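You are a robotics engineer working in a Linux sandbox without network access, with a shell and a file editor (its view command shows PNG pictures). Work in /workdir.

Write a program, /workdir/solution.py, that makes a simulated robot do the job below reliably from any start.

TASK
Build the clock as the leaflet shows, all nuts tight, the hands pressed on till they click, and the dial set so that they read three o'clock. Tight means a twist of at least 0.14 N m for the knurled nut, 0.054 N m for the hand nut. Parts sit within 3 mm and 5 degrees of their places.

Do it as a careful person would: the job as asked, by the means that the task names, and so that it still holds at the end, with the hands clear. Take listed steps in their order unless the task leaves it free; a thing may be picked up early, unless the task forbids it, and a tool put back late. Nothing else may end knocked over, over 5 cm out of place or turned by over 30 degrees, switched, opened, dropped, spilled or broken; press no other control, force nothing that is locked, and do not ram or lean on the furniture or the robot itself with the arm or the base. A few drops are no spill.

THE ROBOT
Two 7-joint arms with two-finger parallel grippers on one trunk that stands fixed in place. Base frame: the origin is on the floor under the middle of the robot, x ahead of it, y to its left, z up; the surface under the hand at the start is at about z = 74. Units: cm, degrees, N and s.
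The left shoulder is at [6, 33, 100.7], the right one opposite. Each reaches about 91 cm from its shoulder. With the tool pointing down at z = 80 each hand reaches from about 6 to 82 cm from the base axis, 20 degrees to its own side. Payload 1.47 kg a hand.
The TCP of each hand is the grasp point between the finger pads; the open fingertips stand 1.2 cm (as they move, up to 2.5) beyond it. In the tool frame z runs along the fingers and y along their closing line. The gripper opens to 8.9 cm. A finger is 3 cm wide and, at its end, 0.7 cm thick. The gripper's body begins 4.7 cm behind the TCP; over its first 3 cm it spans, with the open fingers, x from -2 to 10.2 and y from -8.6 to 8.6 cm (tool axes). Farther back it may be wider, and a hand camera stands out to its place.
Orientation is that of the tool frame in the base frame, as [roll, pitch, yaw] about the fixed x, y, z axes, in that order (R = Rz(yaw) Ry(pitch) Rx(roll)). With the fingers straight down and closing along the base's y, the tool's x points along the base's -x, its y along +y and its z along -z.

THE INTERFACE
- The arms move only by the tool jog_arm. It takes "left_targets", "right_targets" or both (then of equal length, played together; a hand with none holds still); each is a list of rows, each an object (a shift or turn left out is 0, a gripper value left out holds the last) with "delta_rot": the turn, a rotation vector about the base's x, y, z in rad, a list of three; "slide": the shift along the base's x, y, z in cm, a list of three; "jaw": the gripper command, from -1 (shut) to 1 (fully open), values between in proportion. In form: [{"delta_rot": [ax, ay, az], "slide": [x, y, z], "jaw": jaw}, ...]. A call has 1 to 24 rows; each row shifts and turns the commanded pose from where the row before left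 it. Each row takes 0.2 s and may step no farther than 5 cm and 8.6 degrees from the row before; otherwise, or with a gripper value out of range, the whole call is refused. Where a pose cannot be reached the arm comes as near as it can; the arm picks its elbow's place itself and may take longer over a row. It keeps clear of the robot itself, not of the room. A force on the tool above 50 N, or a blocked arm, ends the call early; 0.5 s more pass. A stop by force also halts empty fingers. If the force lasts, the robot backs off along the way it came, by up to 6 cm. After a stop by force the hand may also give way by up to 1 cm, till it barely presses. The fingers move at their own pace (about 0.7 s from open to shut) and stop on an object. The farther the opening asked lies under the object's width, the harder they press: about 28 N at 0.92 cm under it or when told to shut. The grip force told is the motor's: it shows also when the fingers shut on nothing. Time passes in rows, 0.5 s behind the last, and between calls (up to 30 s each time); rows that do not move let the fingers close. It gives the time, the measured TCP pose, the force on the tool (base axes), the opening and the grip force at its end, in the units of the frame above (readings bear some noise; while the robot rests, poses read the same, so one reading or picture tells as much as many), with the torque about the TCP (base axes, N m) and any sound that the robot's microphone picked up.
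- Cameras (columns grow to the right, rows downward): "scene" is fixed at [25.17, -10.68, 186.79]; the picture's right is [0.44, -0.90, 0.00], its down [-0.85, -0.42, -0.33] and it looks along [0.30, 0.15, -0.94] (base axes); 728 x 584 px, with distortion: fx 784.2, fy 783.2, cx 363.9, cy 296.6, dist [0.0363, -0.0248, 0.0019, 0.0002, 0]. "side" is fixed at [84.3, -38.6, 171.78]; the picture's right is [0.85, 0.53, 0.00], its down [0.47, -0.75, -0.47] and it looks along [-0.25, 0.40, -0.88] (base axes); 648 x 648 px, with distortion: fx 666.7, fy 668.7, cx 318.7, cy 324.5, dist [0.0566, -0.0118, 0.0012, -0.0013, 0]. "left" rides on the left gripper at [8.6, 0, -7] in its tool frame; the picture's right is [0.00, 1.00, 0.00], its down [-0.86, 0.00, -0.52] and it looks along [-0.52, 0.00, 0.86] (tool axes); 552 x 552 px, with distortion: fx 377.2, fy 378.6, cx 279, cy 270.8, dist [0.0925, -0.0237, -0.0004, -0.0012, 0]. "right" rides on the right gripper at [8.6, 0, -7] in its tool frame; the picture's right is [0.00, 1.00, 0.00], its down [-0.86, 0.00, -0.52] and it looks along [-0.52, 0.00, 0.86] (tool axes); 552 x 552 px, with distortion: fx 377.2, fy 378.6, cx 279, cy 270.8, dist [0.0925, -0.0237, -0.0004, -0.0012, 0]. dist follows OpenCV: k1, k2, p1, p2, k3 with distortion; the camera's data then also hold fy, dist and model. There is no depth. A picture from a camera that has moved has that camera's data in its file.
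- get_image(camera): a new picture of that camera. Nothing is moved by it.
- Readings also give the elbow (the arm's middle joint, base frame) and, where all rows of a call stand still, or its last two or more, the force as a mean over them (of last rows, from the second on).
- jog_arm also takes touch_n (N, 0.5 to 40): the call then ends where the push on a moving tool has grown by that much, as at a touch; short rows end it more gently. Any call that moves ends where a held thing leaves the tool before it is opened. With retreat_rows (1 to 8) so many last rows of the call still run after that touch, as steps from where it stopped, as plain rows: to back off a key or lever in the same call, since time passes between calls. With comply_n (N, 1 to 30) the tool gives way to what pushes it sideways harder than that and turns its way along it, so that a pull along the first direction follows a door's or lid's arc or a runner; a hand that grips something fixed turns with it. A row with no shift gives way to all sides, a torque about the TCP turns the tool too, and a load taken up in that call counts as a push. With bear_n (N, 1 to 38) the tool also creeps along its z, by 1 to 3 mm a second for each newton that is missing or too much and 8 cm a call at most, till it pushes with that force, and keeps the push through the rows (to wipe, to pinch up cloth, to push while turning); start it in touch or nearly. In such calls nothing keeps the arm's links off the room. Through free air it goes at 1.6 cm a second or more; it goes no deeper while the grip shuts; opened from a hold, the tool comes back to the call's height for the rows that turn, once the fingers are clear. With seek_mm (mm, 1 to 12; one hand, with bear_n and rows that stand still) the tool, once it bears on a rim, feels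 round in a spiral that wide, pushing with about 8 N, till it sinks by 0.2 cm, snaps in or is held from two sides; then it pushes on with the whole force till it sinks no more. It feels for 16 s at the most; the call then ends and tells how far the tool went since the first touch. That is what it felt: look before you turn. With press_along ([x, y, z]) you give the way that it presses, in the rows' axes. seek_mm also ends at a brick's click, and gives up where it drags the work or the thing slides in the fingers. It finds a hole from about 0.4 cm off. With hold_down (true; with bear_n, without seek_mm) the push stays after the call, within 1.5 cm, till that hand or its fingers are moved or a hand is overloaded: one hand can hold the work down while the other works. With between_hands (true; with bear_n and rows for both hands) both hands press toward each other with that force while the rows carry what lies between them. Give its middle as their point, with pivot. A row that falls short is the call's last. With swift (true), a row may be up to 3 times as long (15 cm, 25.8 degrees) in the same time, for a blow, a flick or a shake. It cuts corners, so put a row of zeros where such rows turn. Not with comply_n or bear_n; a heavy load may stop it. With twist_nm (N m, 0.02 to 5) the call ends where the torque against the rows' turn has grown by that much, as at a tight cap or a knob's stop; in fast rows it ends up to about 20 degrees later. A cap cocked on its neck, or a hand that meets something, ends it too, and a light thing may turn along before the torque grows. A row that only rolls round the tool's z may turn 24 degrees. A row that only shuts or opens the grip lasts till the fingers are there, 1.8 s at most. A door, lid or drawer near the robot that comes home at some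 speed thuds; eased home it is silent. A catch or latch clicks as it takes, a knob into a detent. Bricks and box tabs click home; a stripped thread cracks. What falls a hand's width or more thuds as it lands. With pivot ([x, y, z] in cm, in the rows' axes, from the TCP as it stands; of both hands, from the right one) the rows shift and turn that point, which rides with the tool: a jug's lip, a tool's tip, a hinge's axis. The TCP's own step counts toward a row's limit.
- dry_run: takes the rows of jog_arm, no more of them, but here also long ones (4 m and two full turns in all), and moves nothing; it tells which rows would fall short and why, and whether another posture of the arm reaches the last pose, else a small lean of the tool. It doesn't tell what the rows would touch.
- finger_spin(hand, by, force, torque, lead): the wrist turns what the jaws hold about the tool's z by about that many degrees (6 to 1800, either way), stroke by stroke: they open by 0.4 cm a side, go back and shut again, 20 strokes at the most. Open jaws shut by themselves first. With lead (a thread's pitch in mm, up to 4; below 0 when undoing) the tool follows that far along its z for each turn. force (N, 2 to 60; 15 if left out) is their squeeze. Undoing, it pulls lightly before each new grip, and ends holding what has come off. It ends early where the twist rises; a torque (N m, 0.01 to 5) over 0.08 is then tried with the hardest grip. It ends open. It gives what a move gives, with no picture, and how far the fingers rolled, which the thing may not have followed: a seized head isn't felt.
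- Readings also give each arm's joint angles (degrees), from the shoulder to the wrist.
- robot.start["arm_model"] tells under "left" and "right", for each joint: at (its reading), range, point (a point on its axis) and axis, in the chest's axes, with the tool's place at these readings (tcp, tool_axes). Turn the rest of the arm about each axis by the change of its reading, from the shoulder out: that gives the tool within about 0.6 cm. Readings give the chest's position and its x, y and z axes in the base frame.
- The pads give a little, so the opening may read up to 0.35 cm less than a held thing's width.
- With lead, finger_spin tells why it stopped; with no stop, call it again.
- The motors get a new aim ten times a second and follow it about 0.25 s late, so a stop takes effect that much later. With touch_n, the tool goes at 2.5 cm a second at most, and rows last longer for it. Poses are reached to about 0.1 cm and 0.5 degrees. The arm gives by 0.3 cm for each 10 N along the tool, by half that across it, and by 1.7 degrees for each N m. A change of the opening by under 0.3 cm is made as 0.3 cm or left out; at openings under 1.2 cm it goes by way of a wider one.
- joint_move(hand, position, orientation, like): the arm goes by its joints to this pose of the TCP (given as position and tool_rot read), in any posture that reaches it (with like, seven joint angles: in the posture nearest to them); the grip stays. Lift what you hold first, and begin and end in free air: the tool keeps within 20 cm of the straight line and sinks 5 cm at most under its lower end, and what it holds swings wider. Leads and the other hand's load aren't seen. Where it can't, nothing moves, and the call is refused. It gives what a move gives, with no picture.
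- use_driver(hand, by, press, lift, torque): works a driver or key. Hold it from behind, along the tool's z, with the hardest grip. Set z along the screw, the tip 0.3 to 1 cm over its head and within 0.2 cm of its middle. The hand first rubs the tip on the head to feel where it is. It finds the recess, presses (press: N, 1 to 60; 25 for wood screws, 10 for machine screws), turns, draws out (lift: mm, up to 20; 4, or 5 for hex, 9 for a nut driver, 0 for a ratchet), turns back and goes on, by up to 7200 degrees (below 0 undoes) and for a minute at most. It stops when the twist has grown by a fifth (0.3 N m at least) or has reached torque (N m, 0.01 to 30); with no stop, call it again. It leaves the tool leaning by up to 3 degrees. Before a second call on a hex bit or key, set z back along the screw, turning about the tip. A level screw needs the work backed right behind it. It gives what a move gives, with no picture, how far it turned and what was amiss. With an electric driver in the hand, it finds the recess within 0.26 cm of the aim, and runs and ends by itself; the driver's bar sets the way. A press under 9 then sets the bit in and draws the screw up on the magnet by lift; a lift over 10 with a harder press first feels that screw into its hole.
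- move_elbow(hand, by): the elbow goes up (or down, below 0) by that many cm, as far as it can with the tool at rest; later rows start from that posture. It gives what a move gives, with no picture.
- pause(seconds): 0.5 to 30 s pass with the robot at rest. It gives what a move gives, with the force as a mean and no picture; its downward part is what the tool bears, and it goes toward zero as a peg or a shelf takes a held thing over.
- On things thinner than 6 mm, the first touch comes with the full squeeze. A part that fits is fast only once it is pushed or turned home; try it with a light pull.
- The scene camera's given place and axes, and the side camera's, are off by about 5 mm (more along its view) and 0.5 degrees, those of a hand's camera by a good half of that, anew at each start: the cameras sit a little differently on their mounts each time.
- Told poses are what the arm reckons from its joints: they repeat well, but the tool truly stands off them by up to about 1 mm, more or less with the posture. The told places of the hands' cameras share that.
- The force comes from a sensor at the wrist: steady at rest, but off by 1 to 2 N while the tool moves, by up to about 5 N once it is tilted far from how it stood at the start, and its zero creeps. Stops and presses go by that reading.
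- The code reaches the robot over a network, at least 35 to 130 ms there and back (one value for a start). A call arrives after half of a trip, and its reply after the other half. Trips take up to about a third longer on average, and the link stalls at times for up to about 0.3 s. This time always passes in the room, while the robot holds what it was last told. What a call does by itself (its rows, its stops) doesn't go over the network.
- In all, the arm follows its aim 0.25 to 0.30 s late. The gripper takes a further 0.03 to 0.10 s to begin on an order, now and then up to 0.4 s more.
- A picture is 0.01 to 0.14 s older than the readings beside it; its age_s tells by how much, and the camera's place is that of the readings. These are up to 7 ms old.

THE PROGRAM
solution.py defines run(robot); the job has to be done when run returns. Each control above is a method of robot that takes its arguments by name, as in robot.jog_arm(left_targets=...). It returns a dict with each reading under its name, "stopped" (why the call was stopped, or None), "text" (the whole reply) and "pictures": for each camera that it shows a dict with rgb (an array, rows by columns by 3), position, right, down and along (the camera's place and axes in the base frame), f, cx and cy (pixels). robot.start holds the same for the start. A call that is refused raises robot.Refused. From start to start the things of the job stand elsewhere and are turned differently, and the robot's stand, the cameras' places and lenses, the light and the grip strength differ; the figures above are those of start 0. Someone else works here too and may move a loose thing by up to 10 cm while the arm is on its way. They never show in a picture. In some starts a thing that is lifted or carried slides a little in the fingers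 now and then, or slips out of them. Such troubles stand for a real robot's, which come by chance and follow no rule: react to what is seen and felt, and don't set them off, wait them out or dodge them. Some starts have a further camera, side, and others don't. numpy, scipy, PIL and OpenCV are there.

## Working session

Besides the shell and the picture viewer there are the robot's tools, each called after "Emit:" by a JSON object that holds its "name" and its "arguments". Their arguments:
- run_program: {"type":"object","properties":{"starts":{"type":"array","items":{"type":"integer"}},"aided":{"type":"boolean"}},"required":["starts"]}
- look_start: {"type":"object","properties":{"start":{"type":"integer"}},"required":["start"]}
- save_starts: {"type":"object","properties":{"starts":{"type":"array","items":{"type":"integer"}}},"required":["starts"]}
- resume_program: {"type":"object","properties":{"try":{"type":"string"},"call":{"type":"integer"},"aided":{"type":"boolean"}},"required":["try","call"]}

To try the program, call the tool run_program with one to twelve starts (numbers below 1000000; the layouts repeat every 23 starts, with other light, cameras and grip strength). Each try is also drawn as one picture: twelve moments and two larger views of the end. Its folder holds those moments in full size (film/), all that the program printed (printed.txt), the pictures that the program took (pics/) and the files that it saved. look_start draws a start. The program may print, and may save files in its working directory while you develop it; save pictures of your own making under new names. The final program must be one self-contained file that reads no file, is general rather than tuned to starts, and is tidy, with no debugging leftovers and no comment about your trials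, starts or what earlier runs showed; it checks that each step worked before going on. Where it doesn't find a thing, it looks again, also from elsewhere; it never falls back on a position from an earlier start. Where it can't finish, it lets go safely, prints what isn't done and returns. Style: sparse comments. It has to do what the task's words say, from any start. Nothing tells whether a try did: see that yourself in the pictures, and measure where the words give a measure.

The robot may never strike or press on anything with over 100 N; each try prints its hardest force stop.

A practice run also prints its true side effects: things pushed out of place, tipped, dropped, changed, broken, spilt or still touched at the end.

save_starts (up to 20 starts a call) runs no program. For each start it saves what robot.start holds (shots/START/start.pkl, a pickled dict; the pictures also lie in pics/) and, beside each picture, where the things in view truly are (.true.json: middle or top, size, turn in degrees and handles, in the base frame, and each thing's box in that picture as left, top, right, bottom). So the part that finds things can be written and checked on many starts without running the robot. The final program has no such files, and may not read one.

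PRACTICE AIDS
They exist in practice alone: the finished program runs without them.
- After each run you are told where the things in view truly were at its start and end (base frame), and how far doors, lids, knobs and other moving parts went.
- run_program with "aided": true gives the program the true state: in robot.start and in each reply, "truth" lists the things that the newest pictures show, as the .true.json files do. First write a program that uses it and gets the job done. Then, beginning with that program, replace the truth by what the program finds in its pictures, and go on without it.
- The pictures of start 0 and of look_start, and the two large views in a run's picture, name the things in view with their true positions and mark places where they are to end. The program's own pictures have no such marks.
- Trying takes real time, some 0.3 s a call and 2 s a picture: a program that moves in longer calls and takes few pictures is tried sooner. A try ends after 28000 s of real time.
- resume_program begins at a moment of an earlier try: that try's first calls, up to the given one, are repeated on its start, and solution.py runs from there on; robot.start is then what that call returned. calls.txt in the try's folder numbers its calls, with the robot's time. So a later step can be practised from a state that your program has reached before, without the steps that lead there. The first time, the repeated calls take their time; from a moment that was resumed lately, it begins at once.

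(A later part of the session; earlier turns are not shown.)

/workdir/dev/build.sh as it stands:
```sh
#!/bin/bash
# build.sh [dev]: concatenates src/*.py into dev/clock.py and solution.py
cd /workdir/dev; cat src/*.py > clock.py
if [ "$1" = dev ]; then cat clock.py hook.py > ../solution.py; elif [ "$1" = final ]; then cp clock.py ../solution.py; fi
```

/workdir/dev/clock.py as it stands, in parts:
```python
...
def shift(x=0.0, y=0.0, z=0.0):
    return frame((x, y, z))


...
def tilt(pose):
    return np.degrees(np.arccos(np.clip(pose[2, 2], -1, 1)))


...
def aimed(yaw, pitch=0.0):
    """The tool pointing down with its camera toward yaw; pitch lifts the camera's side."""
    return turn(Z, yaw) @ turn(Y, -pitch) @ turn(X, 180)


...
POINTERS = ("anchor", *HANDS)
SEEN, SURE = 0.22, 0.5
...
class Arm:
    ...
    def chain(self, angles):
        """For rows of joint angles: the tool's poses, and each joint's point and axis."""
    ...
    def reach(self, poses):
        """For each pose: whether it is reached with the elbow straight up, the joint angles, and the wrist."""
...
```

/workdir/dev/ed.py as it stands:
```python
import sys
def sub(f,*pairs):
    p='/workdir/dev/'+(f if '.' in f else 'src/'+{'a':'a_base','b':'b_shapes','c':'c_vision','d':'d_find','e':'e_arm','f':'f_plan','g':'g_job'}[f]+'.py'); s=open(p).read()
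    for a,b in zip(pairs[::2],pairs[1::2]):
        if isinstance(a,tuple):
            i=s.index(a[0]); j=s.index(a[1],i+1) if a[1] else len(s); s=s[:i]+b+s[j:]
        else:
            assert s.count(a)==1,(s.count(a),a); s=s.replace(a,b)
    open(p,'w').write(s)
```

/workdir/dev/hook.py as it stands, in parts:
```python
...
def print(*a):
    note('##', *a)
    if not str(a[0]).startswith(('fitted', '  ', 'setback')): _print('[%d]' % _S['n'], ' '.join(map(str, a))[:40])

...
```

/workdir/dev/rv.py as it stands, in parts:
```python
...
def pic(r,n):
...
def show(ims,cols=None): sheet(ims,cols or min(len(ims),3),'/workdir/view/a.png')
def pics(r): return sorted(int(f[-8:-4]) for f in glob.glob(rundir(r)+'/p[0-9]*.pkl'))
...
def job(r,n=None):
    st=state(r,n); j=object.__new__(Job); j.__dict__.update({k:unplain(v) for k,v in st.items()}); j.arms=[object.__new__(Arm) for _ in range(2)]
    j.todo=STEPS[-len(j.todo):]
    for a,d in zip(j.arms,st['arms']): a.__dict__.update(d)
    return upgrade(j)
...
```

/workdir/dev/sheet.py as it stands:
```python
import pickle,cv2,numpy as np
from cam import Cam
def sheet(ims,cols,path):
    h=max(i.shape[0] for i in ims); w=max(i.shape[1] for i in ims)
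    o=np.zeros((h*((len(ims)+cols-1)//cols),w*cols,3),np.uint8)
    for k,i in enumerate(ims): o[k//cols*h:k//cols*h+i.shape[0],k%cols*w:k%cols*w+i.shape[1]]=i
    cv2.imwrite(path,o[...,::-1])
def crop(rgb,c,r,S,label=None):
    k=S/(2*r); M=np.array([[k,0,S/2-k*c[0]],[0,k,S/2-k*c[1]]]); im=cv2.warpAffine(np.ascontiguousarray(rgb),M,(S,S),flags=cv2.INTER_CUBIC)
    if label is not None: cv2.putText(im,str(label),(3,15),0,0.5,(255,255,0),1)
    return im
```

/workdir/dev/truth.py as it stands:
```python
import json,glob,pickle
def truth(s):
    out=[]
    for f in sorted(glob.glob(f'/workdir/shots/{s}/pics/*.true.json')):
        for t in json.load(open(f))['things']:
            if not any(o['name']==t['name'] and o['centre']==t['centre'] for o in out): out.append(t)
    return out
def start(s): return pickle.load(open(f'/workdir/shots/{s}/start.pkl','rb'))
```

Emit:
{"name": "run_program", "arguments": {"starts": [138,141,143,147,154,158], "aided": true}}

```text
start 138: the program ran to its end; ended at 1523 s after 953 calls; force stops 0; side effects: none; picture: runs/027_start138/film.png
truly, at the start (base frame, cm): clock plinth middle [57.6, 6.3, 79.7], turned -91.0 degrees; spring barrel middle [64.1, 54.3, 76.1], turned -141.0 degrees; centre wheel middle [41.7, 37.5, 77.1], turned -121.0 degrees; copper wheel middle [44.0, 13.1, 76.1], turned -89.0 degrees; escape wheel middle [64.1, 29.0, 76.1], turned -151.0 degrees; clock anchor middle [72.6, 54.0, 76.1], turned -81.0 degrees; front plate middle [71.4, -2.4, 74.8], turned -100.0 degrees; chapter ring middle [67.5, -21.4, 75.5], turned -131.0 degrees; clock bell middle [71.9, 12.7, 74.9], turned -38.0 degrees; knurled nut middle [74.2, 22.5, 74.6], turned 59.0 degrees; knurled nut middle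 [50.4, -39.2, 74.6], turned 80.0 degrees; hour hand middle [72.0, 31.4, 74.5], turned 134.0 degrees; minute hand middle [59.0, 24.7, 74.5], turned -8.0 degrees; hand nut middle [54.5, -31.0, 74.5], turned 37.0 degrees; knurled nut middle [59.6, -35.7, 74.6], turned -17.0 degrees; wheel board middle [47.1, 37.8, 75.2], turned -88.0 degrees
truly, at the end (base frame, cm): clock plinth middle [57.3, 6.4, 79.7], turned -89.0 degrees; spring barrel middle [55.8, 9.9, 78.6], turned 140.0 degrees; centre wheel middle [55.8, 6.4, 78.6], turned -61.0 degrees; copper wheel middle [53.9, 4.1, 78.6], turned -158.0 degrees; escape wheel middle [55.0, 1.6, 78.6], turned 170.0 degrees; clock anchor middle [57.4, 1.7, 78.6], turned -90.0 degrees; front plate middle [55.8, 6.4, 81.6], turned -89.0 degrees; chapter ring middle [55.8, 6.4, 82.1], turned -90.0 degrees; clock bell middle [61.7, 15.2, 79.5], turned 163.0 degrees; knurled nut middle [61.7, 15.2, 81.6], turned 14.0 degrees; knurled nut middle [55.7, 14.1, 82.4], turned -21.0 degrees; hour hand middle [55.8, 4.8, 83.0], turned -90.0 degrees; minute hand middle [58.2, 6.4, 84.0], turned -89.0 degrees; hand nut middle [55.8, 6.4, 85.6], turned 34.0 degrees; knurled nut middle [55.9, -1.4, 82.4], turned 115.0 degrees; wheel board middle [47.1, 37.8, 75.2], turned -88.0 degrees
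truly, parts that move: casket lid turns from 0 (shut) to 100 (open) degrees: -0 at the start, -0 to -0 on the way, -0 at the end
[953] the clock is built
calls 953 pics 283 sim 1523s cpu 151s mem 330MB

start 141: the program ran to its end; ended at 1489 s after 907 calls; force stops 0; side effects: none; picture: runs/027_start141/film.png
truly, at the start (base frame, cm): clock plinth middle [62.1, -2.7, 79.7], turned -90.0 degrees; spring barrel middle [72.7, 42.7, 76.1], turned -170.0 degrees; centre wheel middle [73.7, 2.8, 76.1], turned 92.0 degrees; copper wheel middle [64.9, 45.7, 76.1], turned -84.0 degrees; escape wheel middle [80.1, 36.7, 76.1], turned -137.0 degrees; clock anchor middle [63.8, 32.7, 77.1], turned 100.0 degrees; front plate middle [70.1, -38.3, 75.7], turned -8.0 degrees; chapter ring middle [69.1, -27.1, 75.5], turned -84.0 degrees; clock bell middle [45.6, 19.8, 74.9], turned -69.0 degrees; knurled nut middle [74.7, 17.9, 74.6], turned 81.0 degrees; hour hand middle [73.8, 28.4, 74.5], turned -17.0 degrees; minute hand middle [78.4, 23.9, 74.5], turned 88.0 degrees; hand nut middle [45.4, 1.4, 74.5], turned 169.0 degrees; knurled nut middle [45.7, -33.3, 74.6], turned 83.0 degrees; plate rest middle [55.9, -30.3, 74.7], turned -70.0 degrees; wheel board middle [61.1, 26.0, 75.2], turned -90.0 degrees
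truly, at the end (base frame, cm): clock plinth middle [62.0, -2.7, 79.7], turned -89.0 degrees; spring barrel middle [60.5, 0.8, 78.6], turned 113.0 degrees; centre wheel middle [60.5, -2.7, 78.6], turned 24.0 degrees; copper wheel middle [58.6, -5.0, 78.6], turned -42.0 degrees; escape wheel middle [59.7, -7.5, 78.6], turned 144.0 degrees; clock anchor middle [62.1, -7.4, 78.6], turned -91.0 degrees; front plate middle [60.5, -2.7, 81.6], turned 91.0 degrees; chapter ring middle [60.6, -2.7, 82.1], turned -89.0 degrees; clock bell middle [66.4, 6.1, 79.5], turned -81.0 degrees; knurled nut middle [60.4, 5.1, 82.4], turned -28.0 degrees; knurled nut middle [66.4, 6.1, 81.6], turned 60.0 degrees; hour hand middle [60.5, -4.3, 83.0], turned -91.0 degrees; minute hand middle [62.9, -2.7, 84.0], turned -89.0 degrees; hand nut middle [60.5, -2.7, 85.6], turned 1.0 degrees; knurled nut middle [60.6, -10.5, 82.4], turned -69.0 degrees; plate rest middle [55.8, -30.4, 74.7], turned -70.0 degrees
truly, parts that move: casket lid turns from 0 (shut) to 100 (open) degrees: -0 at the start, -0 to -0 on the way, -0 at the end
[907] the clock is built
calls 907 pics 265 sim 1489s cpu 142s mem 318MB

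start 143: the program ran to its end; ended at 1785 s after 1087 calls; force stops 0; side effects: none; picture: runs/027_start143/film.png
truly, at the start (base frame, cm): clock plinth middle [62.6, 8.5, 79.7], turned -90.0 degrees; spring barrel middle [68.2, 50.9, 76.1], turned 61.0 degrees; centre wheel middle [91.4, 36.0, 76.1], turned -140.0 degrees; copper wheel middle [53.9, 43.0, 77.1], turned -130.0 degrees; escape wheel middle [72.1, 30.9, 76.1], turned 31.0 degrees; clock anchor middle [47.2, 12.4, 76.1], turned -23.0 degrees; front plate middle [68.3, -37.1, 74.8], turned -39.0 degrees; chapter ring middle [71.2, -19.1, 75.5], turned -98.0 degrees; clock bell middle [76.1, 42.3, 74.9], turned 166.0 degrees; knurled nut middle [71.9, 36.5, 74.6], turned -24.0 degrees; knurled nut middle [62.2, -9.2, 74.6], turned 149.0 degrees; hour hand middle [79.5, 34.7, 74.5], turned 125.0 degrees; minute hand middle [78.5, 15.5, 74.5], turned -94.0 degrees; hand nut middle [75.2, 25.6, 74.5], turned -125.0 degrees; knurled nut middle [45.2, 0.6, 74.6], turned 62.0 degrees; wheel board middle [58.6, 34.4, 75.2], turned -98.0 degrees
truly, at the end (base frame, cm): clock plinth middle [62.3, 8.6, 79.7], turned -89.0 degrees; spring barrel middle [60.7, 12.1, 78.6], turned -17.0 degrees; centre wheel middle [98.0, 38.0, 75.7], turned -156.0 degrees; copper wheel middle [58.9, 6.4, 78.6], turned -86.0 degrees; escape wheel middle [60.0, 3.8, 78.6], turned -26.0 degrees; clock anchor middle [62.5, 3.9, 78.6], turned -89.0 degrees; front plate middle [60.7, 8.6, 81.6], turned -88.0 degrees; chapter ring middle [60.7, 8.6, 82.1], turned -88.0 degrees; clock bell middle [66.6, 17.5, 79.5], turned 89.0 degrees; knurled nut middle [61.0, 0.8, 82.4], turned 45.0 degrees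; knurled nut middle [60.6, 16.3, 82.4], turned 3.0 degrees; hour hand middle [60.8, 7.0, 83.0], turned -90.0 degrees; minute hand middle [63.2, 8.7, 84.0], turned -88.0 degrees; hand nut middle [60.8, 8.6, 85.6], turned 16.0 degrees; knurled nut middle [66.5, 17.5, 81.6], turned -119.0 degrees; wheel board middle [58.6, 34.8, 75.2], turned -97.0 degrees
truly, parts that move: casket lid turns from 0 (shut) to 100 (open) degrees: -0 at the start, -0 to -0 on the way, -0 at the end
[217] not done: centre wheel, copper wheel, es
[217] SKIP centre wheel
[1087] the clock is built
calls 1087 pics 338 sim 1785s cpu 254s mem 322MB

start 147: the program ran to its end; ended at 1352 s after 883 calls; force stops 0; side effects: none; picture: runs/027_start147/film.png
truly, at the start (base frame, cm): clock plinth middle [57.6, -11.5, 79.7], turned -90.0 degrees; spring barrel middle [60.9, 22.9, 77.1], turned 139.0 degrees; centre wheel middle [62.3, 35.2, 76.1], turned -23.0 degrees; copper wheel middle [38.1, 6.5, 76.1], turned -169.0 degrees; escape wheel middle [44.9, -14.4, 76.1], turned 93.0 degrees; clock anchor middle [71.1, -3.2, 76.1], turned 6.0 degrees; front plate middle [36.6, -25.9, 74.8], turned -90.0 degrees; chapter ring middle [61.7, -39.2, 75.5], turned -96.0 degrees; clock bell middle [38.3, 0.4, 74.9], turned 2.0 degrees; knurled nut middle [72.6, -15.6, 74.6], turned 143.0 degrees; knurled nut middle [78.1, -34.8, 74.6], turned 112.0 degrees; hour hand middle [45.0, 33.8, 74.5], turned -57.0 degrees; minute hand middle [29.9, 1.4, 74.5], turned -174.0 degrees; hand nut middle [68.3, -14.4, 74.5], turned 36.0 degrees; knurled nut middle [50.0, -53.3, 74.6], turned -125.0 degrees; plate rest middle [48.2, -38.8, 74.7], turned -74.0 degrees
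truly, at the end (base frame, cm): clock plinth middle [57.5, -11.4, 79.7], turned -90.0 degrees; spring barrel middle [56.0, -7.9, 78.6], turned 62.0 degrees; centre wheel middle [56.0, -11.4, 78.6], turned 47.0 degrees; copper wheel middle [54.0, -13.7, 78.6], turned -141.0 degrees; escape wheel middle [55.2, -16.2, 78.6], turned 172.0 degrees; clock anchor middle [57.6, -16.1, 78.6], turned -91.0 degrees; front plate middle [56.0, -11.4, 81.6], turned -90.0 degrees; chapter ring middle [56.1, -11.5, 82.1], turned -91.0 degrees; clock bell middle [62.0, -2.6, 79.5], turned -167.0 degrees; knurled nut middle [56.0, -3.7, 82.4], turned -133.0 degrees; knurled nut middle [62.0, -2.6, 81.6], turned 102.0 degrees; hour hand middle [56.0, -13.0, 83.0], turned -90.0 degrees; minute hand middle [58.4, -11.5, 84.0], turned -90.0 degrees; hand nut middle [56.0, -11.5, 85.6], turned 53.0 degrees; knurled nut middle [56.1, -19.3, 82.4], turned -13.0 degrees; plate rest middle [48.1, -38.8, 74.7], turned -73.0 degrees
[882] the clock is built
calls 882 pics 263 sim 1352s cpu 166s mem 336MB

start 154: the program ran to its end; ended at 1620 s after 987 calls; force stops 0; side effects: none; picture: runs/027_start154/film.png
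truly, at the start (base frame, cm): clock plinth middle [58.5, 1.3, 79.7], turned -81.0 degrees; spring barrel middle [67.2, 51.3, 76.1], turned -177.0 degrees; centre wheel middle [71.9, 26.6, 76.1], turned -87.0 degrees; copper wheel middle [45.1, -4.1, 76.1], turned 0.0 degrees; escape wheel middle [50.4, 22.6, 77.1], turned -8.0 degrees; clock anchor middle [44.0, 27.8, 76.1], turned 76.0 degrees; front plate middle [39.3, -19.9, 76.0], turned 23.0 degrees; chapter ring middle [65.2, -20.9, 75.5], turned -89.0 degrees; clock bell middle [34.4, 29.9, 74.9], turned -168.0 degrees; knurled nut middle [71.5, 1.6, 74.6], turned 48.0 degrees; knurled nut middle [47.9, -37.6, 74.6], turned -122.0 degrees; hour hand middle [75.1, 36.0, 74.5], turned -104.0 degrees; minute hand middle [46.1, 50.2, 74.5], turned 21.0 degrees; hand nut middle [54.4, -21.5, 74.5], turned -17.0 degrees; knurled nut middle [42.6, -41.9, 74.6], turned 137.0 degrees; plate rest middle [45.9, -24.4, 74.7], turned -76.0 degrees
truly, at the end (base frame, cm): clock plinth middle [58.4, 1.3, 79.7], turned -81.0 degrees; spring barrel middle [56.4, 4.5, 78.6], turned 113.0 degrees; centre wheel middle [57.0, 1.0, 78.6], turned -26.0 degrees; copper wheel middle [55.3, -1.4, 78.6], turned 40.0 degrees; escape wheel middle [56.8, -3.8, 78.6], turned -154.0 degrees; clock anchor middle [59.3, -3.4, 78.6], turned -81.0 degrees; front plate middle [56.9, 1.1, 81.6], turned 99.0 degrees; chapter ring middle [56.9, 1.1, 82.1], turned -80.0 degrees; clock bell middle [61.4, 10.8, 79.5], turned 13.0 degrees; knurled nut middle [61.4, 10.7, 81.6], turned -30.0 degrees; knurled nut middle [55.7, 8.7, 82.4], turned 85.0 degrees; hour hand middle [57.2, -0.5, 83.0], turned -82.0 degrees; minute hand middle [59.3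, 1.4, 84.0], turned -81.0 degrees; hand nut middle [56.9, 1.0, 85.6], turned -59.0 degrees; knurled nut middle [58.2, -6.7, 82.4], turned -82.0 degrees; wheel board middle [57.9, 31.0, 75.2], turned -94.0 degrees
truly, parts that move: casket lid turns from 0 (shut) to 100 (open) degrees: -0 at the start, -0 to -0 on the way, -0 at the end
[987] the clock is built
calls 987 pics 300 sim 1620s cpu 226s mem 319MB

start 158: the program ran to its end; ended at 1248 s after 816 calls; force stops 0; side effects: none; picture: runs/027_start158/film.png
truly, at the start (base frame, cm): clock plinth middle [40.8, -4.1, 79.7], turned -95.0 degrees; spring barrel middle [69.3, 35.0, 76.1], turned 87.0 degrees; centre wheel middle [47.4, 24.7, 77.1], turned -133.0 degrees; copper wheel middle [55.8, -9.2, 76.1], turned -15.0 degrees; escape wheel middle [59.9, -1.7, 76.1], turned -112.0 degrees; clock anchor middle [68.2, 7.0, 76.1], turned 75.0 degrees; front plate middle [55.1, -49.8, 74.8], turned -18.0 degrees; chapter ring middle [63.2, -20.6, 75.5], turned -96.0 degrees; clock bell middle [85.8, 31.7, 74.9], turned 71.0 degrees; knurled nut middle [68.3, 13.5, 74.6], turned -45.0 degrees; knurled nut middle [49.9, -38.7, 74.6], turned 63.0 degrees; hour hand middle [54.6, 8.0, 74.5], turned 30.0 degrees; minute hand middle [65.9, 24.8, 74.5], turned 15.0 degrees; hand nut middle [54.7, -38.1, 74.5], turned -5.0 degrees; knurled nut middle [37.2, -19.7, 74.6], turned 112.0 degrees; wheel board middle [52.9, 30.0, 75.2], turned -80.0 degrees
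truly, at the end (base frame, cm): clock plinth middle [40.8, -4.1, 79.7], turned -95.0 degrees; spring barrel middle [39.6, -0.5, 78.6], turned -6.0 degrees; centre wheel middle [39.3, -4.0, 78.6], turned -58.0 degrees; copper wheel middle [37.1, -6.0, 78.6], turned 30.0 degrees; escape wheel middle [38.0, -8.5, 78.6], turned -25.0 degrees; clock anchor middle [40.5, -8.8, 78.6], turned -96.0 degrees; front plate middle [39.3, -4.0, 81.6], turned 85.0 degrees; chapter ring middle [39.3, -3.9, 82.1], turned -96.0 degrees; clock bell middle [46.1, 4.4, 79.5], turned -128.0 degrees; knurled nut middle [39.9, 3.8, 82.4], turned -119.0 degrees; knurled nut middle [38.7, -11.7, 82.4], turned 132.0 degrees; hour hand middle [39.2, -5.5, 83.0], turned -94.0 degrees; minute hand middle [41.7, -4.2, 84.0], turned -95.0 degrees; hand nut middle [39.3, -4.0, 85.6], turned -15.0 degrees; knurled nut middle [46.0, 4.3, 81.6], turned -45.0 degrees; wheel board middle [52.9, 30.0, 75.2], turned -80.0 degrees
truly, parts that move: casket lid turns from 0 (shut) to 100 (open) degrees: -0 at the start, -0 to -0 on the way, -0 at the end
[816] the clock is built
calls 816 pics 243 sim 1248s cpu 125s mem 323MB
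```

```bash
cd /workdir/dev; python3 sb.py '027*' 1 | cut -c1-330; cat tr.sh; ./tr.sh 027_start143 60 135 210
```

```text
027_start138
   knurle: miss@324 D@365
   chapte: D@572 nopin@675
027_start141
   bell: D@376 gone@479
027_start143
   !!centre: gone@57 unseen@87 unseen@113 unseen@139 unseen@165 unseen@191 unseen@217
   knurle: nograsp@634 D@702
027_start147
   knurle: SLIP@189 gone@224 D@265
   knurle: D@340 SLIP@407
   knurle: D@547 SLIP@605
027_start154
   escape: miss@112 nograsp@142
   hand n: D@748 gone@797 gone@846
027_start158
   bell: gone@371 D@412 SLIP@454
39 1
#!/bin/bash
# tr.sh run from to : trace lines between two call numbers
awk -v a=$2 -v b=$3 '/^   \.[0-9]+ /{n=substr($1,2)+0} n>=a&&n<=b' /workdir/runs/$1/trace.txt | grep -v '^   s0\|^$\| pic ' | sed "s/ J\[[^]]*\]//; s/'//g; s/\[ */[/g; s/ *\]/]/g; s/  */ /g; s/([0-9.]*s)//" | cut -c1-${4:-150}
 .60 97s jog_a l15 p[69.83 36.61 97.03] F[0.1 -0.1 0.2] w3.72 
 .61 100s joint l0 p[38.18 43.02 99.57] F[-0.1 0.1 0.4] w3.72 
 .62 101s jog_a l1 p[38.17 43.02 99.57] F[0.1 -0.2 0.5] w8.89 
 .64 103s joint l0 p[38.17 26.03 99.57] F[-0.4 -0.4 0.4] w8.89 
 .66 105s joint l0 p[38.18 9.12 99.5] F[-0.3 -0.2 0.6] w8.89 
 .68 107s joint l0 p[69.25 9.1 99.52] F[-0.2 0.1 0.2] w8.89 
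 .70 109s joint l0 p[69.18 26.08 99.5] F[-0.2 -0.1 0.5] w8.89 
 .72 111s joint l0 p[69.27 42.88 99.57] F[-0.3 -0.2 0.5] w8.89 
 .74 114s joint l0 p[38.21 42.92 99.53] F[-0.1 -0.3 0.6] w8.89 
 .75 115s jog_a r1 p[38.2 -47.02 99.56] F[-0.2 0. -0.4] w8.89 
 .77 117s joint r0 p[38.19 -27.97 99.55] F[0. -0.2 -0.6] w8.89 
 .79 119s joint r0 p[38.25 -9. 99.57] F[0. 0.1 0.1] w8.89 
 .81 121s joint r0 p[69.25 -9.02 99.51] F[-0.6 -0.2 -0.5] w8.89 
 .83 123s joint r0 p[69.28 -27.91 99.55] F[-0.2 0.1 0.] w8.89 
 .85 125s joint r0 p[69.19 -47.05 99.45] F[-0.1 -0.2 -0.2] w8.89 
 .87 128s joint r0 p[38.21 -46.97 99.51] F[0. 0.3 0.] w8.89 
survey: 
=== centre wheel (call 87, 128s, cpu 32)
## setback: no centre wheel is to be seen
 .88 144s jog_a l1 p[38.24 42.97 99.56] F[0. -0.3 0.2] w8.89 
 .90 147s joint l0 p[33.26 22.99 99.55] F[-0.1 0.1 0.3] w8.89 
 .92 149s joint l0 p[33.23 3.07 99.54] F[-0.3 -0.1 0.3] w8.89 
 .94 151s joint l0 p[62.26 3. 99.51] F[-0.2 -0.3 0.1] w8.89 
 .96 153s joint l0 p[62.26 22.82 99.51] F[0. 0.2 0.5] w8.89 
 .98 155s joint l0 p[62.21 42.86 99.59] F[-0.1 0. 0.1] w8.89 
 .100 157s joint l0 p[38.2 42.85 99.56] F[-0.1 0. 0.1] w8.89 
 .101 158s jog_a r1 p[38.27 -47. 99.57] F[-0.4 0.2 0.] w8.89 
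 .103 160s joint r0 p[33.21 -24.99 99.57] F[-0.5 -0.4 -0.1] w8.89 
 .105 162s joint r0 p[33.22 -2.97 99.56] F[-0.5 0.2 0.3] w8.89 
 .107 165s joint r0 p[62.15 -3.01 99.56] F[-0.3 0.4 0.2] w8.89 
 .109 167s joint r0 p[62.23 -24.91 99.56] F[-0.5 0.2 -0.1] w8.89 
 .111 169s joint r0 p[62.25 -46.9 99.55] F[-0.8 0.1 0.2] w8.89 
 .113 172s joint r0 p[38.28 -47.02 99.57] F[-0.3 0.4 0.] w8.89 
survey: 
=== centre wheel (call 113, 172s, cpu 47)
## setback: no centre wheel is to be seen
 .114 188s jog_a l1 p[38.19 43.05 99.58] F[-0.1 0.1 0.3] w8.89 
 .116 190s joint l0 p[44.26 28.92 99.51] F[0. 0.1 0.1] w8.89 
 .118 191s joint l0 p[44.24 14.93 99.6] F[0. -0.2 0.6] w8.89 
 .120 193s joint l0 p[67.26 15.04 99.52] F[0. 0. 0.3] w8.89 
 .122 194s joint l0 p[67.26 29.05 99.6] F[-0.2 -0.1 0.4] w8.89 
 .124 197s joint l0 p[67.22 42.92 99.52] F[-0.1 -0.2 0.2] w8.89 
 .126 199s joint l0 p[38.24 42.89 99.56] F[0.1 -0.4 0.2] w8.89 
 .127 200s jog_a r1 p[38.3 -47.01 99.56] F[-0.2 0.1 0.] w8.89 
 .129 202s joint r0 p[44.26 -31.01 99.55] F[-0.3 0.1 0.2] w8.89 
 .131 204s joint r0 p[44.22 -15. 99.57] F[-0.1 0. 0.2] w8.89 
 .133 207s joint r0 p[67.17 -14.93 99.54] F[-0.5 0.3 0.] w8.89 
 .135 208s joint r0 p[67.13 -30.96 99.65] F[0.1 0.1 0.] w8.89 
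```

```bash
cd /workdir/dev; ./tr.sh 027_start143 24 60 210; export OMP_NUM_THREADS=1; python3 - <<'E'
from rv import *
r='027_start143'; ims=[]
for n in pics(r):
    if n>90: break
    v=pic(r,n); t=[t for t in v.T if t['kind']=='centre wheel']
    if t:
        print(n,t[0]['centre'],t[0]['tilt']); ims.append(cv2.resize(v.rgb,(330,330)))
show(ims[-6:],3)
E
```

```text
 .24 29s joint r0 p[69.21 -28.02 99.58] F[-0.2 -0.1 -0.2] w8.89 
 .26 30s joint r0 p[69.18 -47.03 99.53] F[0. 0.1 -0.2] w8.89 
 .28 33s joint r0 p[38.21 -46.99 99.52] F[0.4 0.1 -0.2] w8.89 
survey: 
=== barrel (call 28, 33s, cpu 14)
plan_pick: cost 2.1 left direct True w1.2+1.5 pitch 10 lean 10
 .29 48s joint l0 p[65.8 50.35 97.] F[-0.2 0.2 0.3] w8.89 
 .30 50s jog_a l6 p[65.81 50.28 90.23] F[0.1 -0.1 0.3] w8.89 
track: True s0.78 barrel at [68.24 50.95 74.] y0 t0 | err [0.04 0.05 0.] y0.0 true tilt 0 foot 74.0
 .32 52s jog_a l5 p[66.97 50.59 83.84] F[0. -0.2 0.2] w2.70 
track: True s0.77 barrel at [68.23 50.93 74.] y0 t0 | err [0.04 0.03 0.] y0.0 true tilt 0 foot 74.0
 .34 53s jog_a l2 p[67.14 50.67 82.89] F[-0.1 -0.1 0.2] w2.70 
 .35 56s jog_a l9 {touch_n: 7} p[67.77 50.79 79.5] F[0. -0.1 0.2] w2.70 
 .36 57s jog_a l1 p[67.77 50.8 79.41] F[-0.1 -0.3 0.8] w1.18 
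gauge: s0.53 inhand [-0.52 0.01 5.39] lean 10.0 barrel at [68.25 50.9 74.] y0 t0 | err [0.05 -0. 0.] y0.0 true tilt 0 foot 74.0
 .38 59s jog_a l6 {touch_n: 8} p[67.74 50.84 82.44] F[0.1 -0.1 -0.9] w1.18 
 .39 63s jog_a l18 p[60.74 12.46 92.1] F[-0.1 -0.3 -1.1] w1.18 
 .40 64s jog_a l2 p[60.76 12.48 92.09] F[0. -0.3 -1.] w1.18 
recheck: slid 0.00 barrel at [60.99 12.06 86.73] y-80 t0 | err [-0.01 0.07 0.03] y0.0 true tilt 0 foot 86.7
track_plinth: s0.66 plinth at [62.65 8.64 73.98] y-90 t0 | err [0.05 0.14 0.03] y0.2 true tilt 0 foot 74.0
 .42 66s jog_a l2 p[60.95 12.55 92.05] F[0. -0.3 -1.] w1.18 
 .43 69s jog_a l9 {touch_n: 6} p[60.95 12.59 86.85] F[0.1 -0.1 -0.8] w1.18 
recheck: slid 0.00 barrel at [61.18 12.23 81.45] y-80 t0 | err [0.08 0.12 0.05] y0.0 true tilt 1 foot 81.4
track_plinth: s0.66 plinth at [62.67 8.67 73.97] y-90 t0 | err [0.07 0.17 0.02] y0.3 true tilt 0 foot 74.0
 .45 70s jog_a l4 p[60.92 12.54 86.23] F[0.1 -0.1 -0.9] w1.18 
 .46 76s jog_a l24 {comply_n: 2, bear_n: 4} p[60.98 12.49 81.9] F[-1.2 -0.2 2.5] w1.18 
 .47 77s jog_a l3 {comply_n: 2, bear_n: 4} p[60.98 12.49 81.9] F[-1.1 -0.1 2.5] w1.18 
lower: True dz 0.03 off [-0.01 -0.09]
 .48 78s jog_a l1 p[60.96 12.48 81.69] F[-0.2 -0.3 0.] w2.13 
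 .49 80s jog_a l5 p[60.91 12.52 83.73] F[0. -0.4 -0.2] w2.13 
 .50 82s jog_a l5 p[60.94 12.5 90.17] F[0.2 -0.4 -0.2] w4.52 
inspect: s0.38 dz 0.03 yaw 10.0 barrel at [61.23 12.1 76.51] y-80 t0 | err [0.13 0.1 0.01] y0.0 true tilt 0 foot 76.5
## fitted the barrel
=== centre wheel (call 51, 82s, cpu 15)
plan_pick: cost 10.7 left direct False w1.2+1.5 pitch 40 lean 40
 .52 84s jog_a l6 p[60.89 12.54 96.99] F[-0.1 -0.5 -0.2] w4.52 
 .53 86s joint l0 p[69.81 37.25 97.01] F[-0.3 -0.1 0.1] w4.52 
 .54 89s jog_a l13 p[83.83 38.18 88.07] F[-0.5 -0.3 0.2] w8.85 
track: True s0.73 centre wheel at [91.44 36.13 74.] y0 t0 | err [0.04 0.13 0.] y0.0 true tilt 0 foot 74.0
 .56 91s jog_a l5 p[87.87 37.04 83.03] F[-0.4 -0.2 0.1] w2.74 
## setback: the centre wheel is not where it was seen
 .58 92s jog_a l1 p[87.86 37.04 83.01] F[-0.5 -0.2 0.2] w3.72 
 .59 94s jog_a l6 p[86.06 37.56 85.32] F[-0.4 -0.3 0.1] w3.72 
 .60 97s jog_a l15 p[69.83 36.61 97.03] F[0.1 -0.1 0.2] w3.72 
4 [91.4, 36.0, 76.1] 0
6 [91.4, 36.0, 76.1] 0
8 [91.4, 36.0, 76.1] 0
10 [91.4, 36.0, 76.1] 0
12 [91.4, 36.0, 76.1] 0
14 [91.4, 36.0, 76.1] 0
17 [91.4, 36.0, 76.1] 0
19 [91.4, 36.0, 76.1] 0
21 [91.4, 36.0, 76.1] 0
23 [91.4, 36.0, 76.1] 0
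25 [91.4, 36.0, 76.1] 0
27 [91.4, 36.0, 76.1] 0
31 [91.4, 36.0, 76.1] 0
33 [91.4, 36.0, 76.1] 0
37 [91.4, 36.0, 76.1] 0
41 [91.4, 36.0, 76.1] 0
44 [91.4, 36.0, 76.1] 0
51 [91.4, 36.0, 76.1] 0
55 [91.4, 36.0, 76.1] 0
57 [100.8, 34.7, 76.4] 42
63 [98.0, 38.0, 75.7] 124
65 [98.0, 38.0, 75.7] 124
67 [98.0, 38.0, 75.7] 124
69 [98.0, 38.0, 75.7] 124
71 [98.0, 38.0, 75.7] 124
73 [98.0, 38.0, 75.7] 124
76 [98.0, 38.0, 75.7] 124
78 [98.0, 38.0, 75.7] 124
80 [98.0, 38.0, 75.7] 124
82 [98.0, 38.0, 75.7] 124
84 [98.0, 38.0, 75.7] 124
86 [98.0, 38.0, 75.7] 124
89 [98.0, 38.0, 75.7] 124
```

View /workdir/view/a.png

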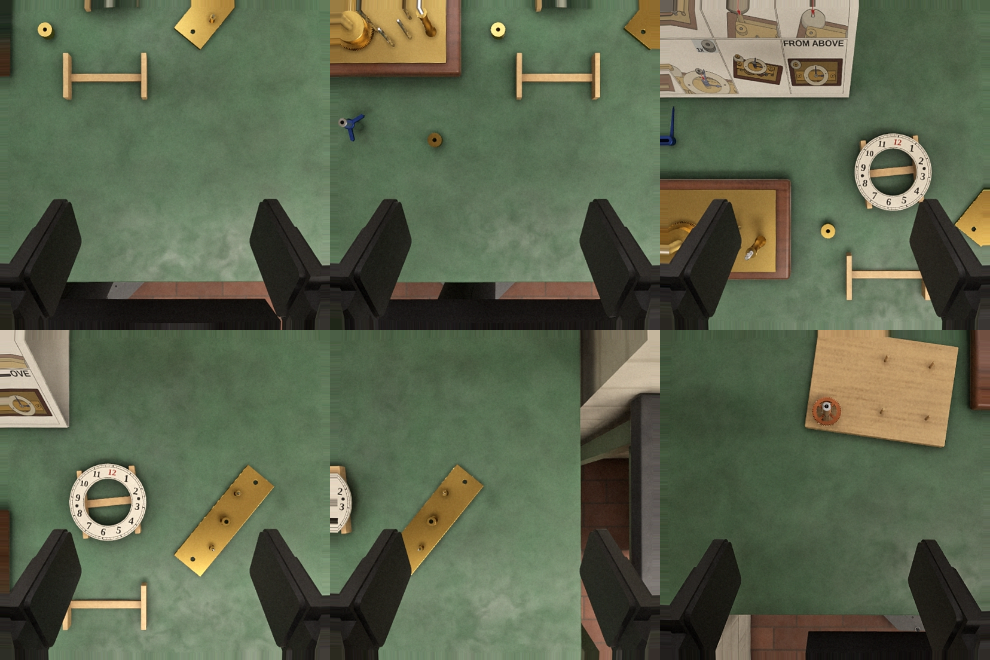

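```bash
cd /workdir/dev; export OMP_NUM_THREADS=1; python3 - <<'E'
from rv import *
r='027_start143'
show([cv2.resize(pic(r,n).rgb,(330,330)) for n in (55,57,73)],3)
J=job(r,51); arm=J.arms[0]; print(arm.points.round(1), np.degrees(arm.limits).round(), arm.edges)
arm.edges=np.array([[0,-99],[200,99]])
for lean in (30,40,50,55,60,65,70,75):
    xs=np.arange(80,110,.25); P=np.array([shift(x,33,76.5)@aimed(0,lean) for x in xs]); ok,ang,w=arm.reach(P)
    ok2=(np.abs(arm.chain(np.radians(ang))[0]-P).max((1,2))<.05)
    print(lean, xs[ok].max() if ok.any() else None, ang[ok][-1].round() if ok.any() else '', w[ok][-1] if ok.any() else '', xs[ok2].max())
E
grep -h 'truly' /dev/null; grep -l "is not where it was seen" ../runs/02[1-7]*/trace.txt | wc -l
```

```text
[[  6.   33.  100.7]
 [  6.   33.  100.7]
 [  0.9  53.5 121.1]
 [  5.4  52.2 123.5]
 [ 35.9  37.  131.8]
 [ 35.9  37.  131.8]
 [ 42.3  32.7 122.1]] [[-175.  175.]
 [-116.  118.]
 [-175.  175.]
 [  -3.  181.]
 [-175.  175.]
 [ -95.  178.]
 [-175.  175.]] [[ 26. -62.]
 [ 97.  68.]]
30 89.25 [ 0. 81.  0. 32. -0. 37.  0.] [70.34 33.01 94.08] 89.5
40 91.5 [ 0. 83.  0. 33. -0. 23.  0.] [69.82 33.01 90.53] 91.75
50 93.0 [ 0. 89.  0. 29. -0. 12.  0.] [69.22 33.02 86.55] 93.0
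55 93.25 [ 0. 90.  0. 30. -0.  4.  0.] [68.68 33.03 84.44] 93.25
60 93.25 [-0. 92.  0. 30. -1. -3.  1.] [68.08 33.07 82.27] 93.25
65 93.0 [ 0. 95.  0. 29.  1. -9. -1.] [67.43 32.93 80.05] 93.0
70 92.25 [  0.  95.   0.  33.   0. -18.  -0.] [66.46 32.99 77.81] 92.5
75 91.5 [  0.  99.   0.  30.   0. -24.  -0.] [65.7  32.99 75.56] 91.5
20
```

View /workdir/view/a.png

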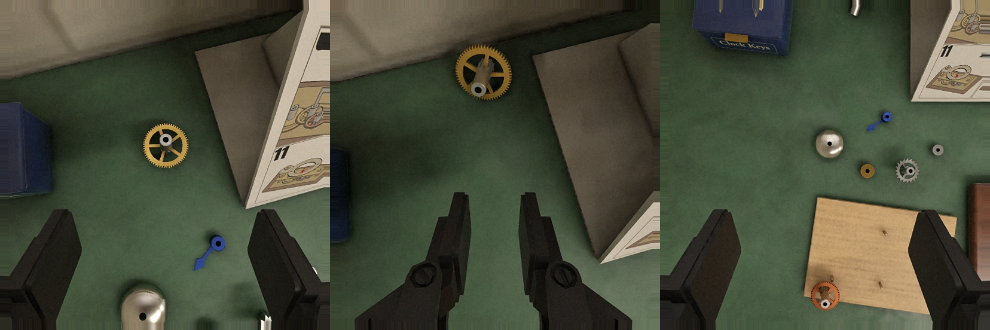

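```bash
cd /workdir/dev; ./tr.sh 027_start138 316 326 170; echo; ./tr.sh 027_start154 102 113 170; ./tr.sh 027_start154 142 144 170;  grep -A14 '^survey' ../runs/027_start154/trace.txt | grep 'escape' | head -4 | cut -c1-170
```

```text
 .316 513s jog_a r6 p[55.85 -1.7 96.98] F[-0.1 0.3 0.5] w4.49 
 .317 516s joint r0 p[50.41 -39.21 97.] F[0. 0.4 0.3] w4.49 
 .318 519s jog_a r7 p[50.33 -39.23 87.73] F[-0.1 0.4 0.2] w8.88 
track: True s0.71 knurled nut at [50.29 -39.28 74.] y0 t0 | err [-0.11 -0.08 0.] y0.0 true tilt 0 foot 74.0
 .320 520s jog_a r5 p[50.45 -39.32 81.26] F[-0.1 0.4 0.2] w3.67 
track: True s0.76 knurled nut at [50.31 -39.27 74.] y0 t0 | err [-0.09 -0.07 0.] y0.0 true tilt 0 foot 74.0
 .322 522s jog_a r2 p[50.5 -39.31 80.28] F[-0.3 0. 0.] w3.67 
 .323 524s jog_a r9 {touch_n: 7} p[50.24 -39.23 76.67] F[0.3 0. 0.1] w3.67 
 .324 525s jog_a r1 p[50.25 -39.23 76.67] F[0.4 0. 0.1] w0.00 
## setback: the fingers missed the knurled nut
 .325 526s jog_a r1 p[50.25 -39.23 76.67] F[0.2 -0.1 0.2] w1.00 
 .326 528s jog_a r6 p[50.33 -39.25 79.7] F[-0.2 0.2 0.] w1.00 

 .102 169s joint l0 p[50.49 22.73 96.97] F[0.1 -0.2 0.2] w4.51 
 .103 172s jog_a l5 p[50.48 22.6 91.61] F[0. -0.3 0.] w8.88 
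 .104 176s jog_a l17 p[50.5 22.68 91.6] F[0. -0.2 -0.4] w8.88 
 .106 180s jog_a l17 p[50.47 22.64 91.61] F[0. -0.3 -0.2] w8.88 
track: True s0.52 escape wheel at [50.46 22.6 75.] y0 t0 | err [0.06 0. 0.] y0.0 true tilt 0 foot 75.0
 .108 182s jog_a l5 p[50.34 22.59 85.1] F[0. 0. 0.2] w2.67 
track: True s0.53 escape wheel at [50.46 22.6 75.] y0 t0 | err [0.07 0. 0.] y0.0 true tilt 0 foot 75.0
 .110 183s jog_a l2 p[50.41 22.57 84.11] F[0.2 -0.3 -0.1] w2.67 
 .111 186s jog_a l9 {touch_n: 7} p[50.38 22.6 80.6] F[0.1 0. 0.] w2.67 
 .112 186s jog_a l1 p[50.38 22.6 80.61] F[0.3 0. -0.2] w0.00 
## setback: the fingers missed the escape wheel
 .113 188s jog_a l1 p[50.38 22.6 80.61] F[0.1 0. -0.1] w1.00 
 .142 222s joint r0 p[38.15 -47.02 99.53] F[0.3 -0.6 0.1] w8.88 
survey: 
 s1.01 knurled nut at [42.51 -41.9 74.] y0 t0 | err [-0.09 0. 0.] y0.0 true tilt 0 foot 74.0
 s1.03 hand nut at [54.38 -21.51 74.] y0 t0 | err [-0.02 -0.01 0.04] y0.0 true tilt 0 foot 74.0
=== escape wheel (call 142, 222s, cpu 44)
plan_pick: None
plan_pick: None
## setback: the escape wheel cannot be grasped where it lies
 .143 250s jog_a l1 p[38.24 43. 99.55] F[0.5 0.7 0.4] w8.88 
   s0.47 escape wheel at [50.52 22.62 75.  ] y0 t0 | err [0.12 0.02 0.  ] y0.0 true tilt 0 foot 75.0
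   s0.24 escape wheel at [ 69.93 -18.13  74.55] y106 t67 | err [ 20.04 -42.59  -1.72] y0.0 true tilt 0 foot 75.0
   s0.30 escape wheel at [49.49 28.2  78.21] y154 t131 | err [ 0.16 -0.02  0.04] y0.0 true tilt 132 foot 74.1
   s0.51 escape wheel at [35.65 -1.49 74.8 ] y-22 t72 | err [-0.16 -0.06  0.06] y0.0 true tilt 66 foot 72.9
```

```bash
cd /workdir/dev; cat tk.sh; ./tk.sh 027_start154 745 920 'hand nut' 170; echo; ./tk.sh 027_start141 370 560 'bell' 170
```

```text
#!/bin/bash
# tk.sh run from to kind : decisions only
awk -v a=$2 -v b=$3 '/^   \.[0-9]+ /{n=substr($1,2)+0} n>=a&&n<=b{print n" "$0}' /workdir/runs/$1/trace.txt | grep -E "plan_pick|track\(|search_clock|setback|gauge|lower|feel_for|inspect|   s0.*$4|STOP" | sed "s/ J\[[^]]*\]//; s/'//g; s/\[ */[/g; s/ *\]/]/g; s/  */ /g; s/([0-9.]*s)//; s/$4 at //; s/true tilt/T/; s/ foot.*//; s/stopped.*hand)//" | cut -c1-${5:-115}
746 gauge: s0.81 inhand [0. 0. 2.72] lean 0.0 [54.33 -21.48 74.05] y0 t0 | err [-0.07 0.02 -0.01] y0.0 T 0
748 ## setback: TEST drop of the hand nut
784 search_clock: s0.76 [55.99 -7.77 80.96] y90 t0 | err [-0.01 -0.07 -0.2] y0.0 T 180
784 plan_pick: cost 12.6 left direct False w1.6+1.5 pitch 40 lean 40
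788 track: False s0.67 [55.92 -7.78 82.67] y-82 t180 | err [-0.08 -0.08 0.43] y0.0 T 180
788 plan_pick: cost 31.3 left direct False w1.6+1.5 pitch 120 lean 60
795 track: True s0.43 [55.75 -7.82 82.47] y-76 t180 | err [-0.25 -0.12 0.23] y0.0 T 180
797 ## setback: the hand nut is not where it was seen
827 s0.35 [75.69 -65.37 74.85] y-174 t90 | err [21.82 -43.82 0.25] y0.0 T 0
833 search_clock: s0.80 [55.99 -7.74 81.09] y0 t0 | err [-0.01 -0.04 -0.07] y0.0 T 180
833 plan_pick: cost 30.1 right direct False w1.1+0.8 pitch -24 lean 40
833 plan_pick: cost 30.1 right direct False w1.1+0.8 pitch -24 lean 40
833 plan_pick: cost 4.5 left direct True w1.6+1.5 pitch 0 lean 0
837 track: False s0.68 [56.15 -7.66 82.58] y42 t180 | err [0.15 0.04 0.34] y0.0 T 180
837 plan_pick: cost 31.7 left direct False w1.6+1.5 pitch 120 lean 60
844 track: True s0.47 [55.51 -7.76 82.61] y40 t180 | err [-0.49 -0.06 0.37] y0.0 T 180
846 ## setback: the hand nut is not where it was seen
876 s0.32 [47.17 -18.54 74.85] y-76 t90 | err [-7.36 3.49 0.25] y0.0 T 0
882 search_clock: s0.81 [56.01 -7.73 80.97] y-126 t0 | err [0.01 -0.03 -0.19] y0.0 T 180
882 plan_pick: cost 27.7 left direct False w1.1+0.8 pitch 0 lean 0
882 plan_pick: cost 27.7 left direct False w1.1+0.8 pitch 0 lean 0
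882 plan_pick: cost 12.8 left direct False w1.6+1.5 pitch 40 lean 40
886 track: False s0.65 [56.06 -7.74 82.25] y-135 t180 | err [0.06 -0.04 0.01] y0.0 T 180
886 plan_pick: cost 35.3 left direct False w1.6+1.5 pitch 150 lean 30
893 track: True s0.67 [56.06 -7.75 82.26] y-135 t180 | err [0.06 -0.05 0.02] y0.0 T 180
895 track: True s0.59 [56.02 -7.79 82.32] y-132 t180 | err [0.02 -0.09 0.08] y0.0 T 180

370 track: True s0.66 [45.49 19.65 74.] y0 t0 | err [-0.1 -0.15 0.] y0.0 T 0
374 gauge: s0.60 inhand [-0.01 0.02 2.37] lean 0.0 [45.46 19.65 73.98] y-0 t0 | err [-0.04 -0.15 -0.02] y0.0 T 0
376 ## setback: TEST drop of the bell
406 s0.77 [61.54 12.45 75.85] y35 t178 | err [15.97 -7.34 0.05] y0.0 T 0
406 plan_pick: cost 51.3 left direct False w4.7+1.5 pitch -160 lean 20
412 track: True s0.55 [61.43 12.38 75.8] y178 t180
414 track: True s0.53 [61.43 12.39 75.8] y-179 t180
424 .424 709s jog_a l11 {touch_n: 3.5} p[42.03 12.87 76.87] F[0. 0. 0.2] w4.76 STOP : the force on the tool changed by as much as was asked; the commanded pose now lies o
454 s0.65 [42.03 11.98 75.8] y90 t180 | err [-3.48 -7.82 0.] y0.0 T 0
454 plan_pick: cost 19.1 right direct False w4.7+1.5 pitch -110 lean 70
460 track: True s0.79 [42.17 12.23 75.85] y31 t178
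462 track: True s0.82 [42.17 12.23 75.85] y28 t178
474 plan_pick: cost 1.1 left direct True w4.7+1.5 pitch 0 lean 0
479 ## setback: the bell is not where it was seen
509 s0.86 [43.85 -11.45 74.] y0 t0 | err [0.25 0.05 0.] y0.0 T 0
509 plan_pick: cost 1.1 left direct True w4.7+1.5 pitch 0 lean 0
512 track: True s0.64 [43.5 -11.68 74.] y0 t0 | err [-0.1 -0.18 0.] y0.0 T 0
514 track: True s0.65 [43.48 -11.66 74.] y0 t0 | err [-0.12 -0.16 0.] y0.0 T 0
518 gauge: s0.60 inhand [0.01 0.01 2.37] lean 0.0 [43.45 -11.66 74.03] y0 t0 | err [-0.15 -0.07 0.03] y0.0 T 0
529 lower: True dz -0.05 off [0.05 -0.]
533 inspect: s0.25 dz 0.11 yaw -20.0 [66.48 5.82 78.78] y-109 t0 | err [-0.02 -0.18 0.18] y0.0 T 0
533 plan_pick: cost 7.2 right direct False w2.2+1.5 pitch 0 lean 0
538 track: True s0.74 knurled nut at [66.94 -36.24 74.] y0 t0 | err [0.04 0.06 0.] y0.0 T 0
540 track: True s0.77 knurled nut at [66.92 -36.24 74.] y0 t0 | err [0.02 0.06 0.] y0.0 T 0
544 gauge: s0.70 inhand [-0.02 -0. 2.72] lean 0.0 knurled nut at [66.89 -36.28 74.03] y0 t0 | err [-0.01 0.02 0.03] y0.0 T 0
546 ## setback: TEST drop of the knurled nut
```

```bash
cd /workdir/dev; python3 - <<'E'
from ed import sub
sub('d','''        """Whether it takes views from two sides to tell which way round the thing lies."""
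        return self.kind in POINTERS or tilt(self.pose) > 25 or self.score < SURE''','''        """Whether it takes views from two sides to tell how the thing lies."""
        return self.kind in POINTERS or tilt(self.pose) > 25 or self.score < SURE or self.astray''')
E
grep -ho "HEARD.*" ../runs/02[1-7]*/trace.txt | sed 's/[0-9.]*//g' | sort | uniq -c | sort -rn | head; echo '{"nospin": true}' > cfg.json; ./build.sh dev
```

```text
     53 HEARD snap
      8 HEARD thud
```

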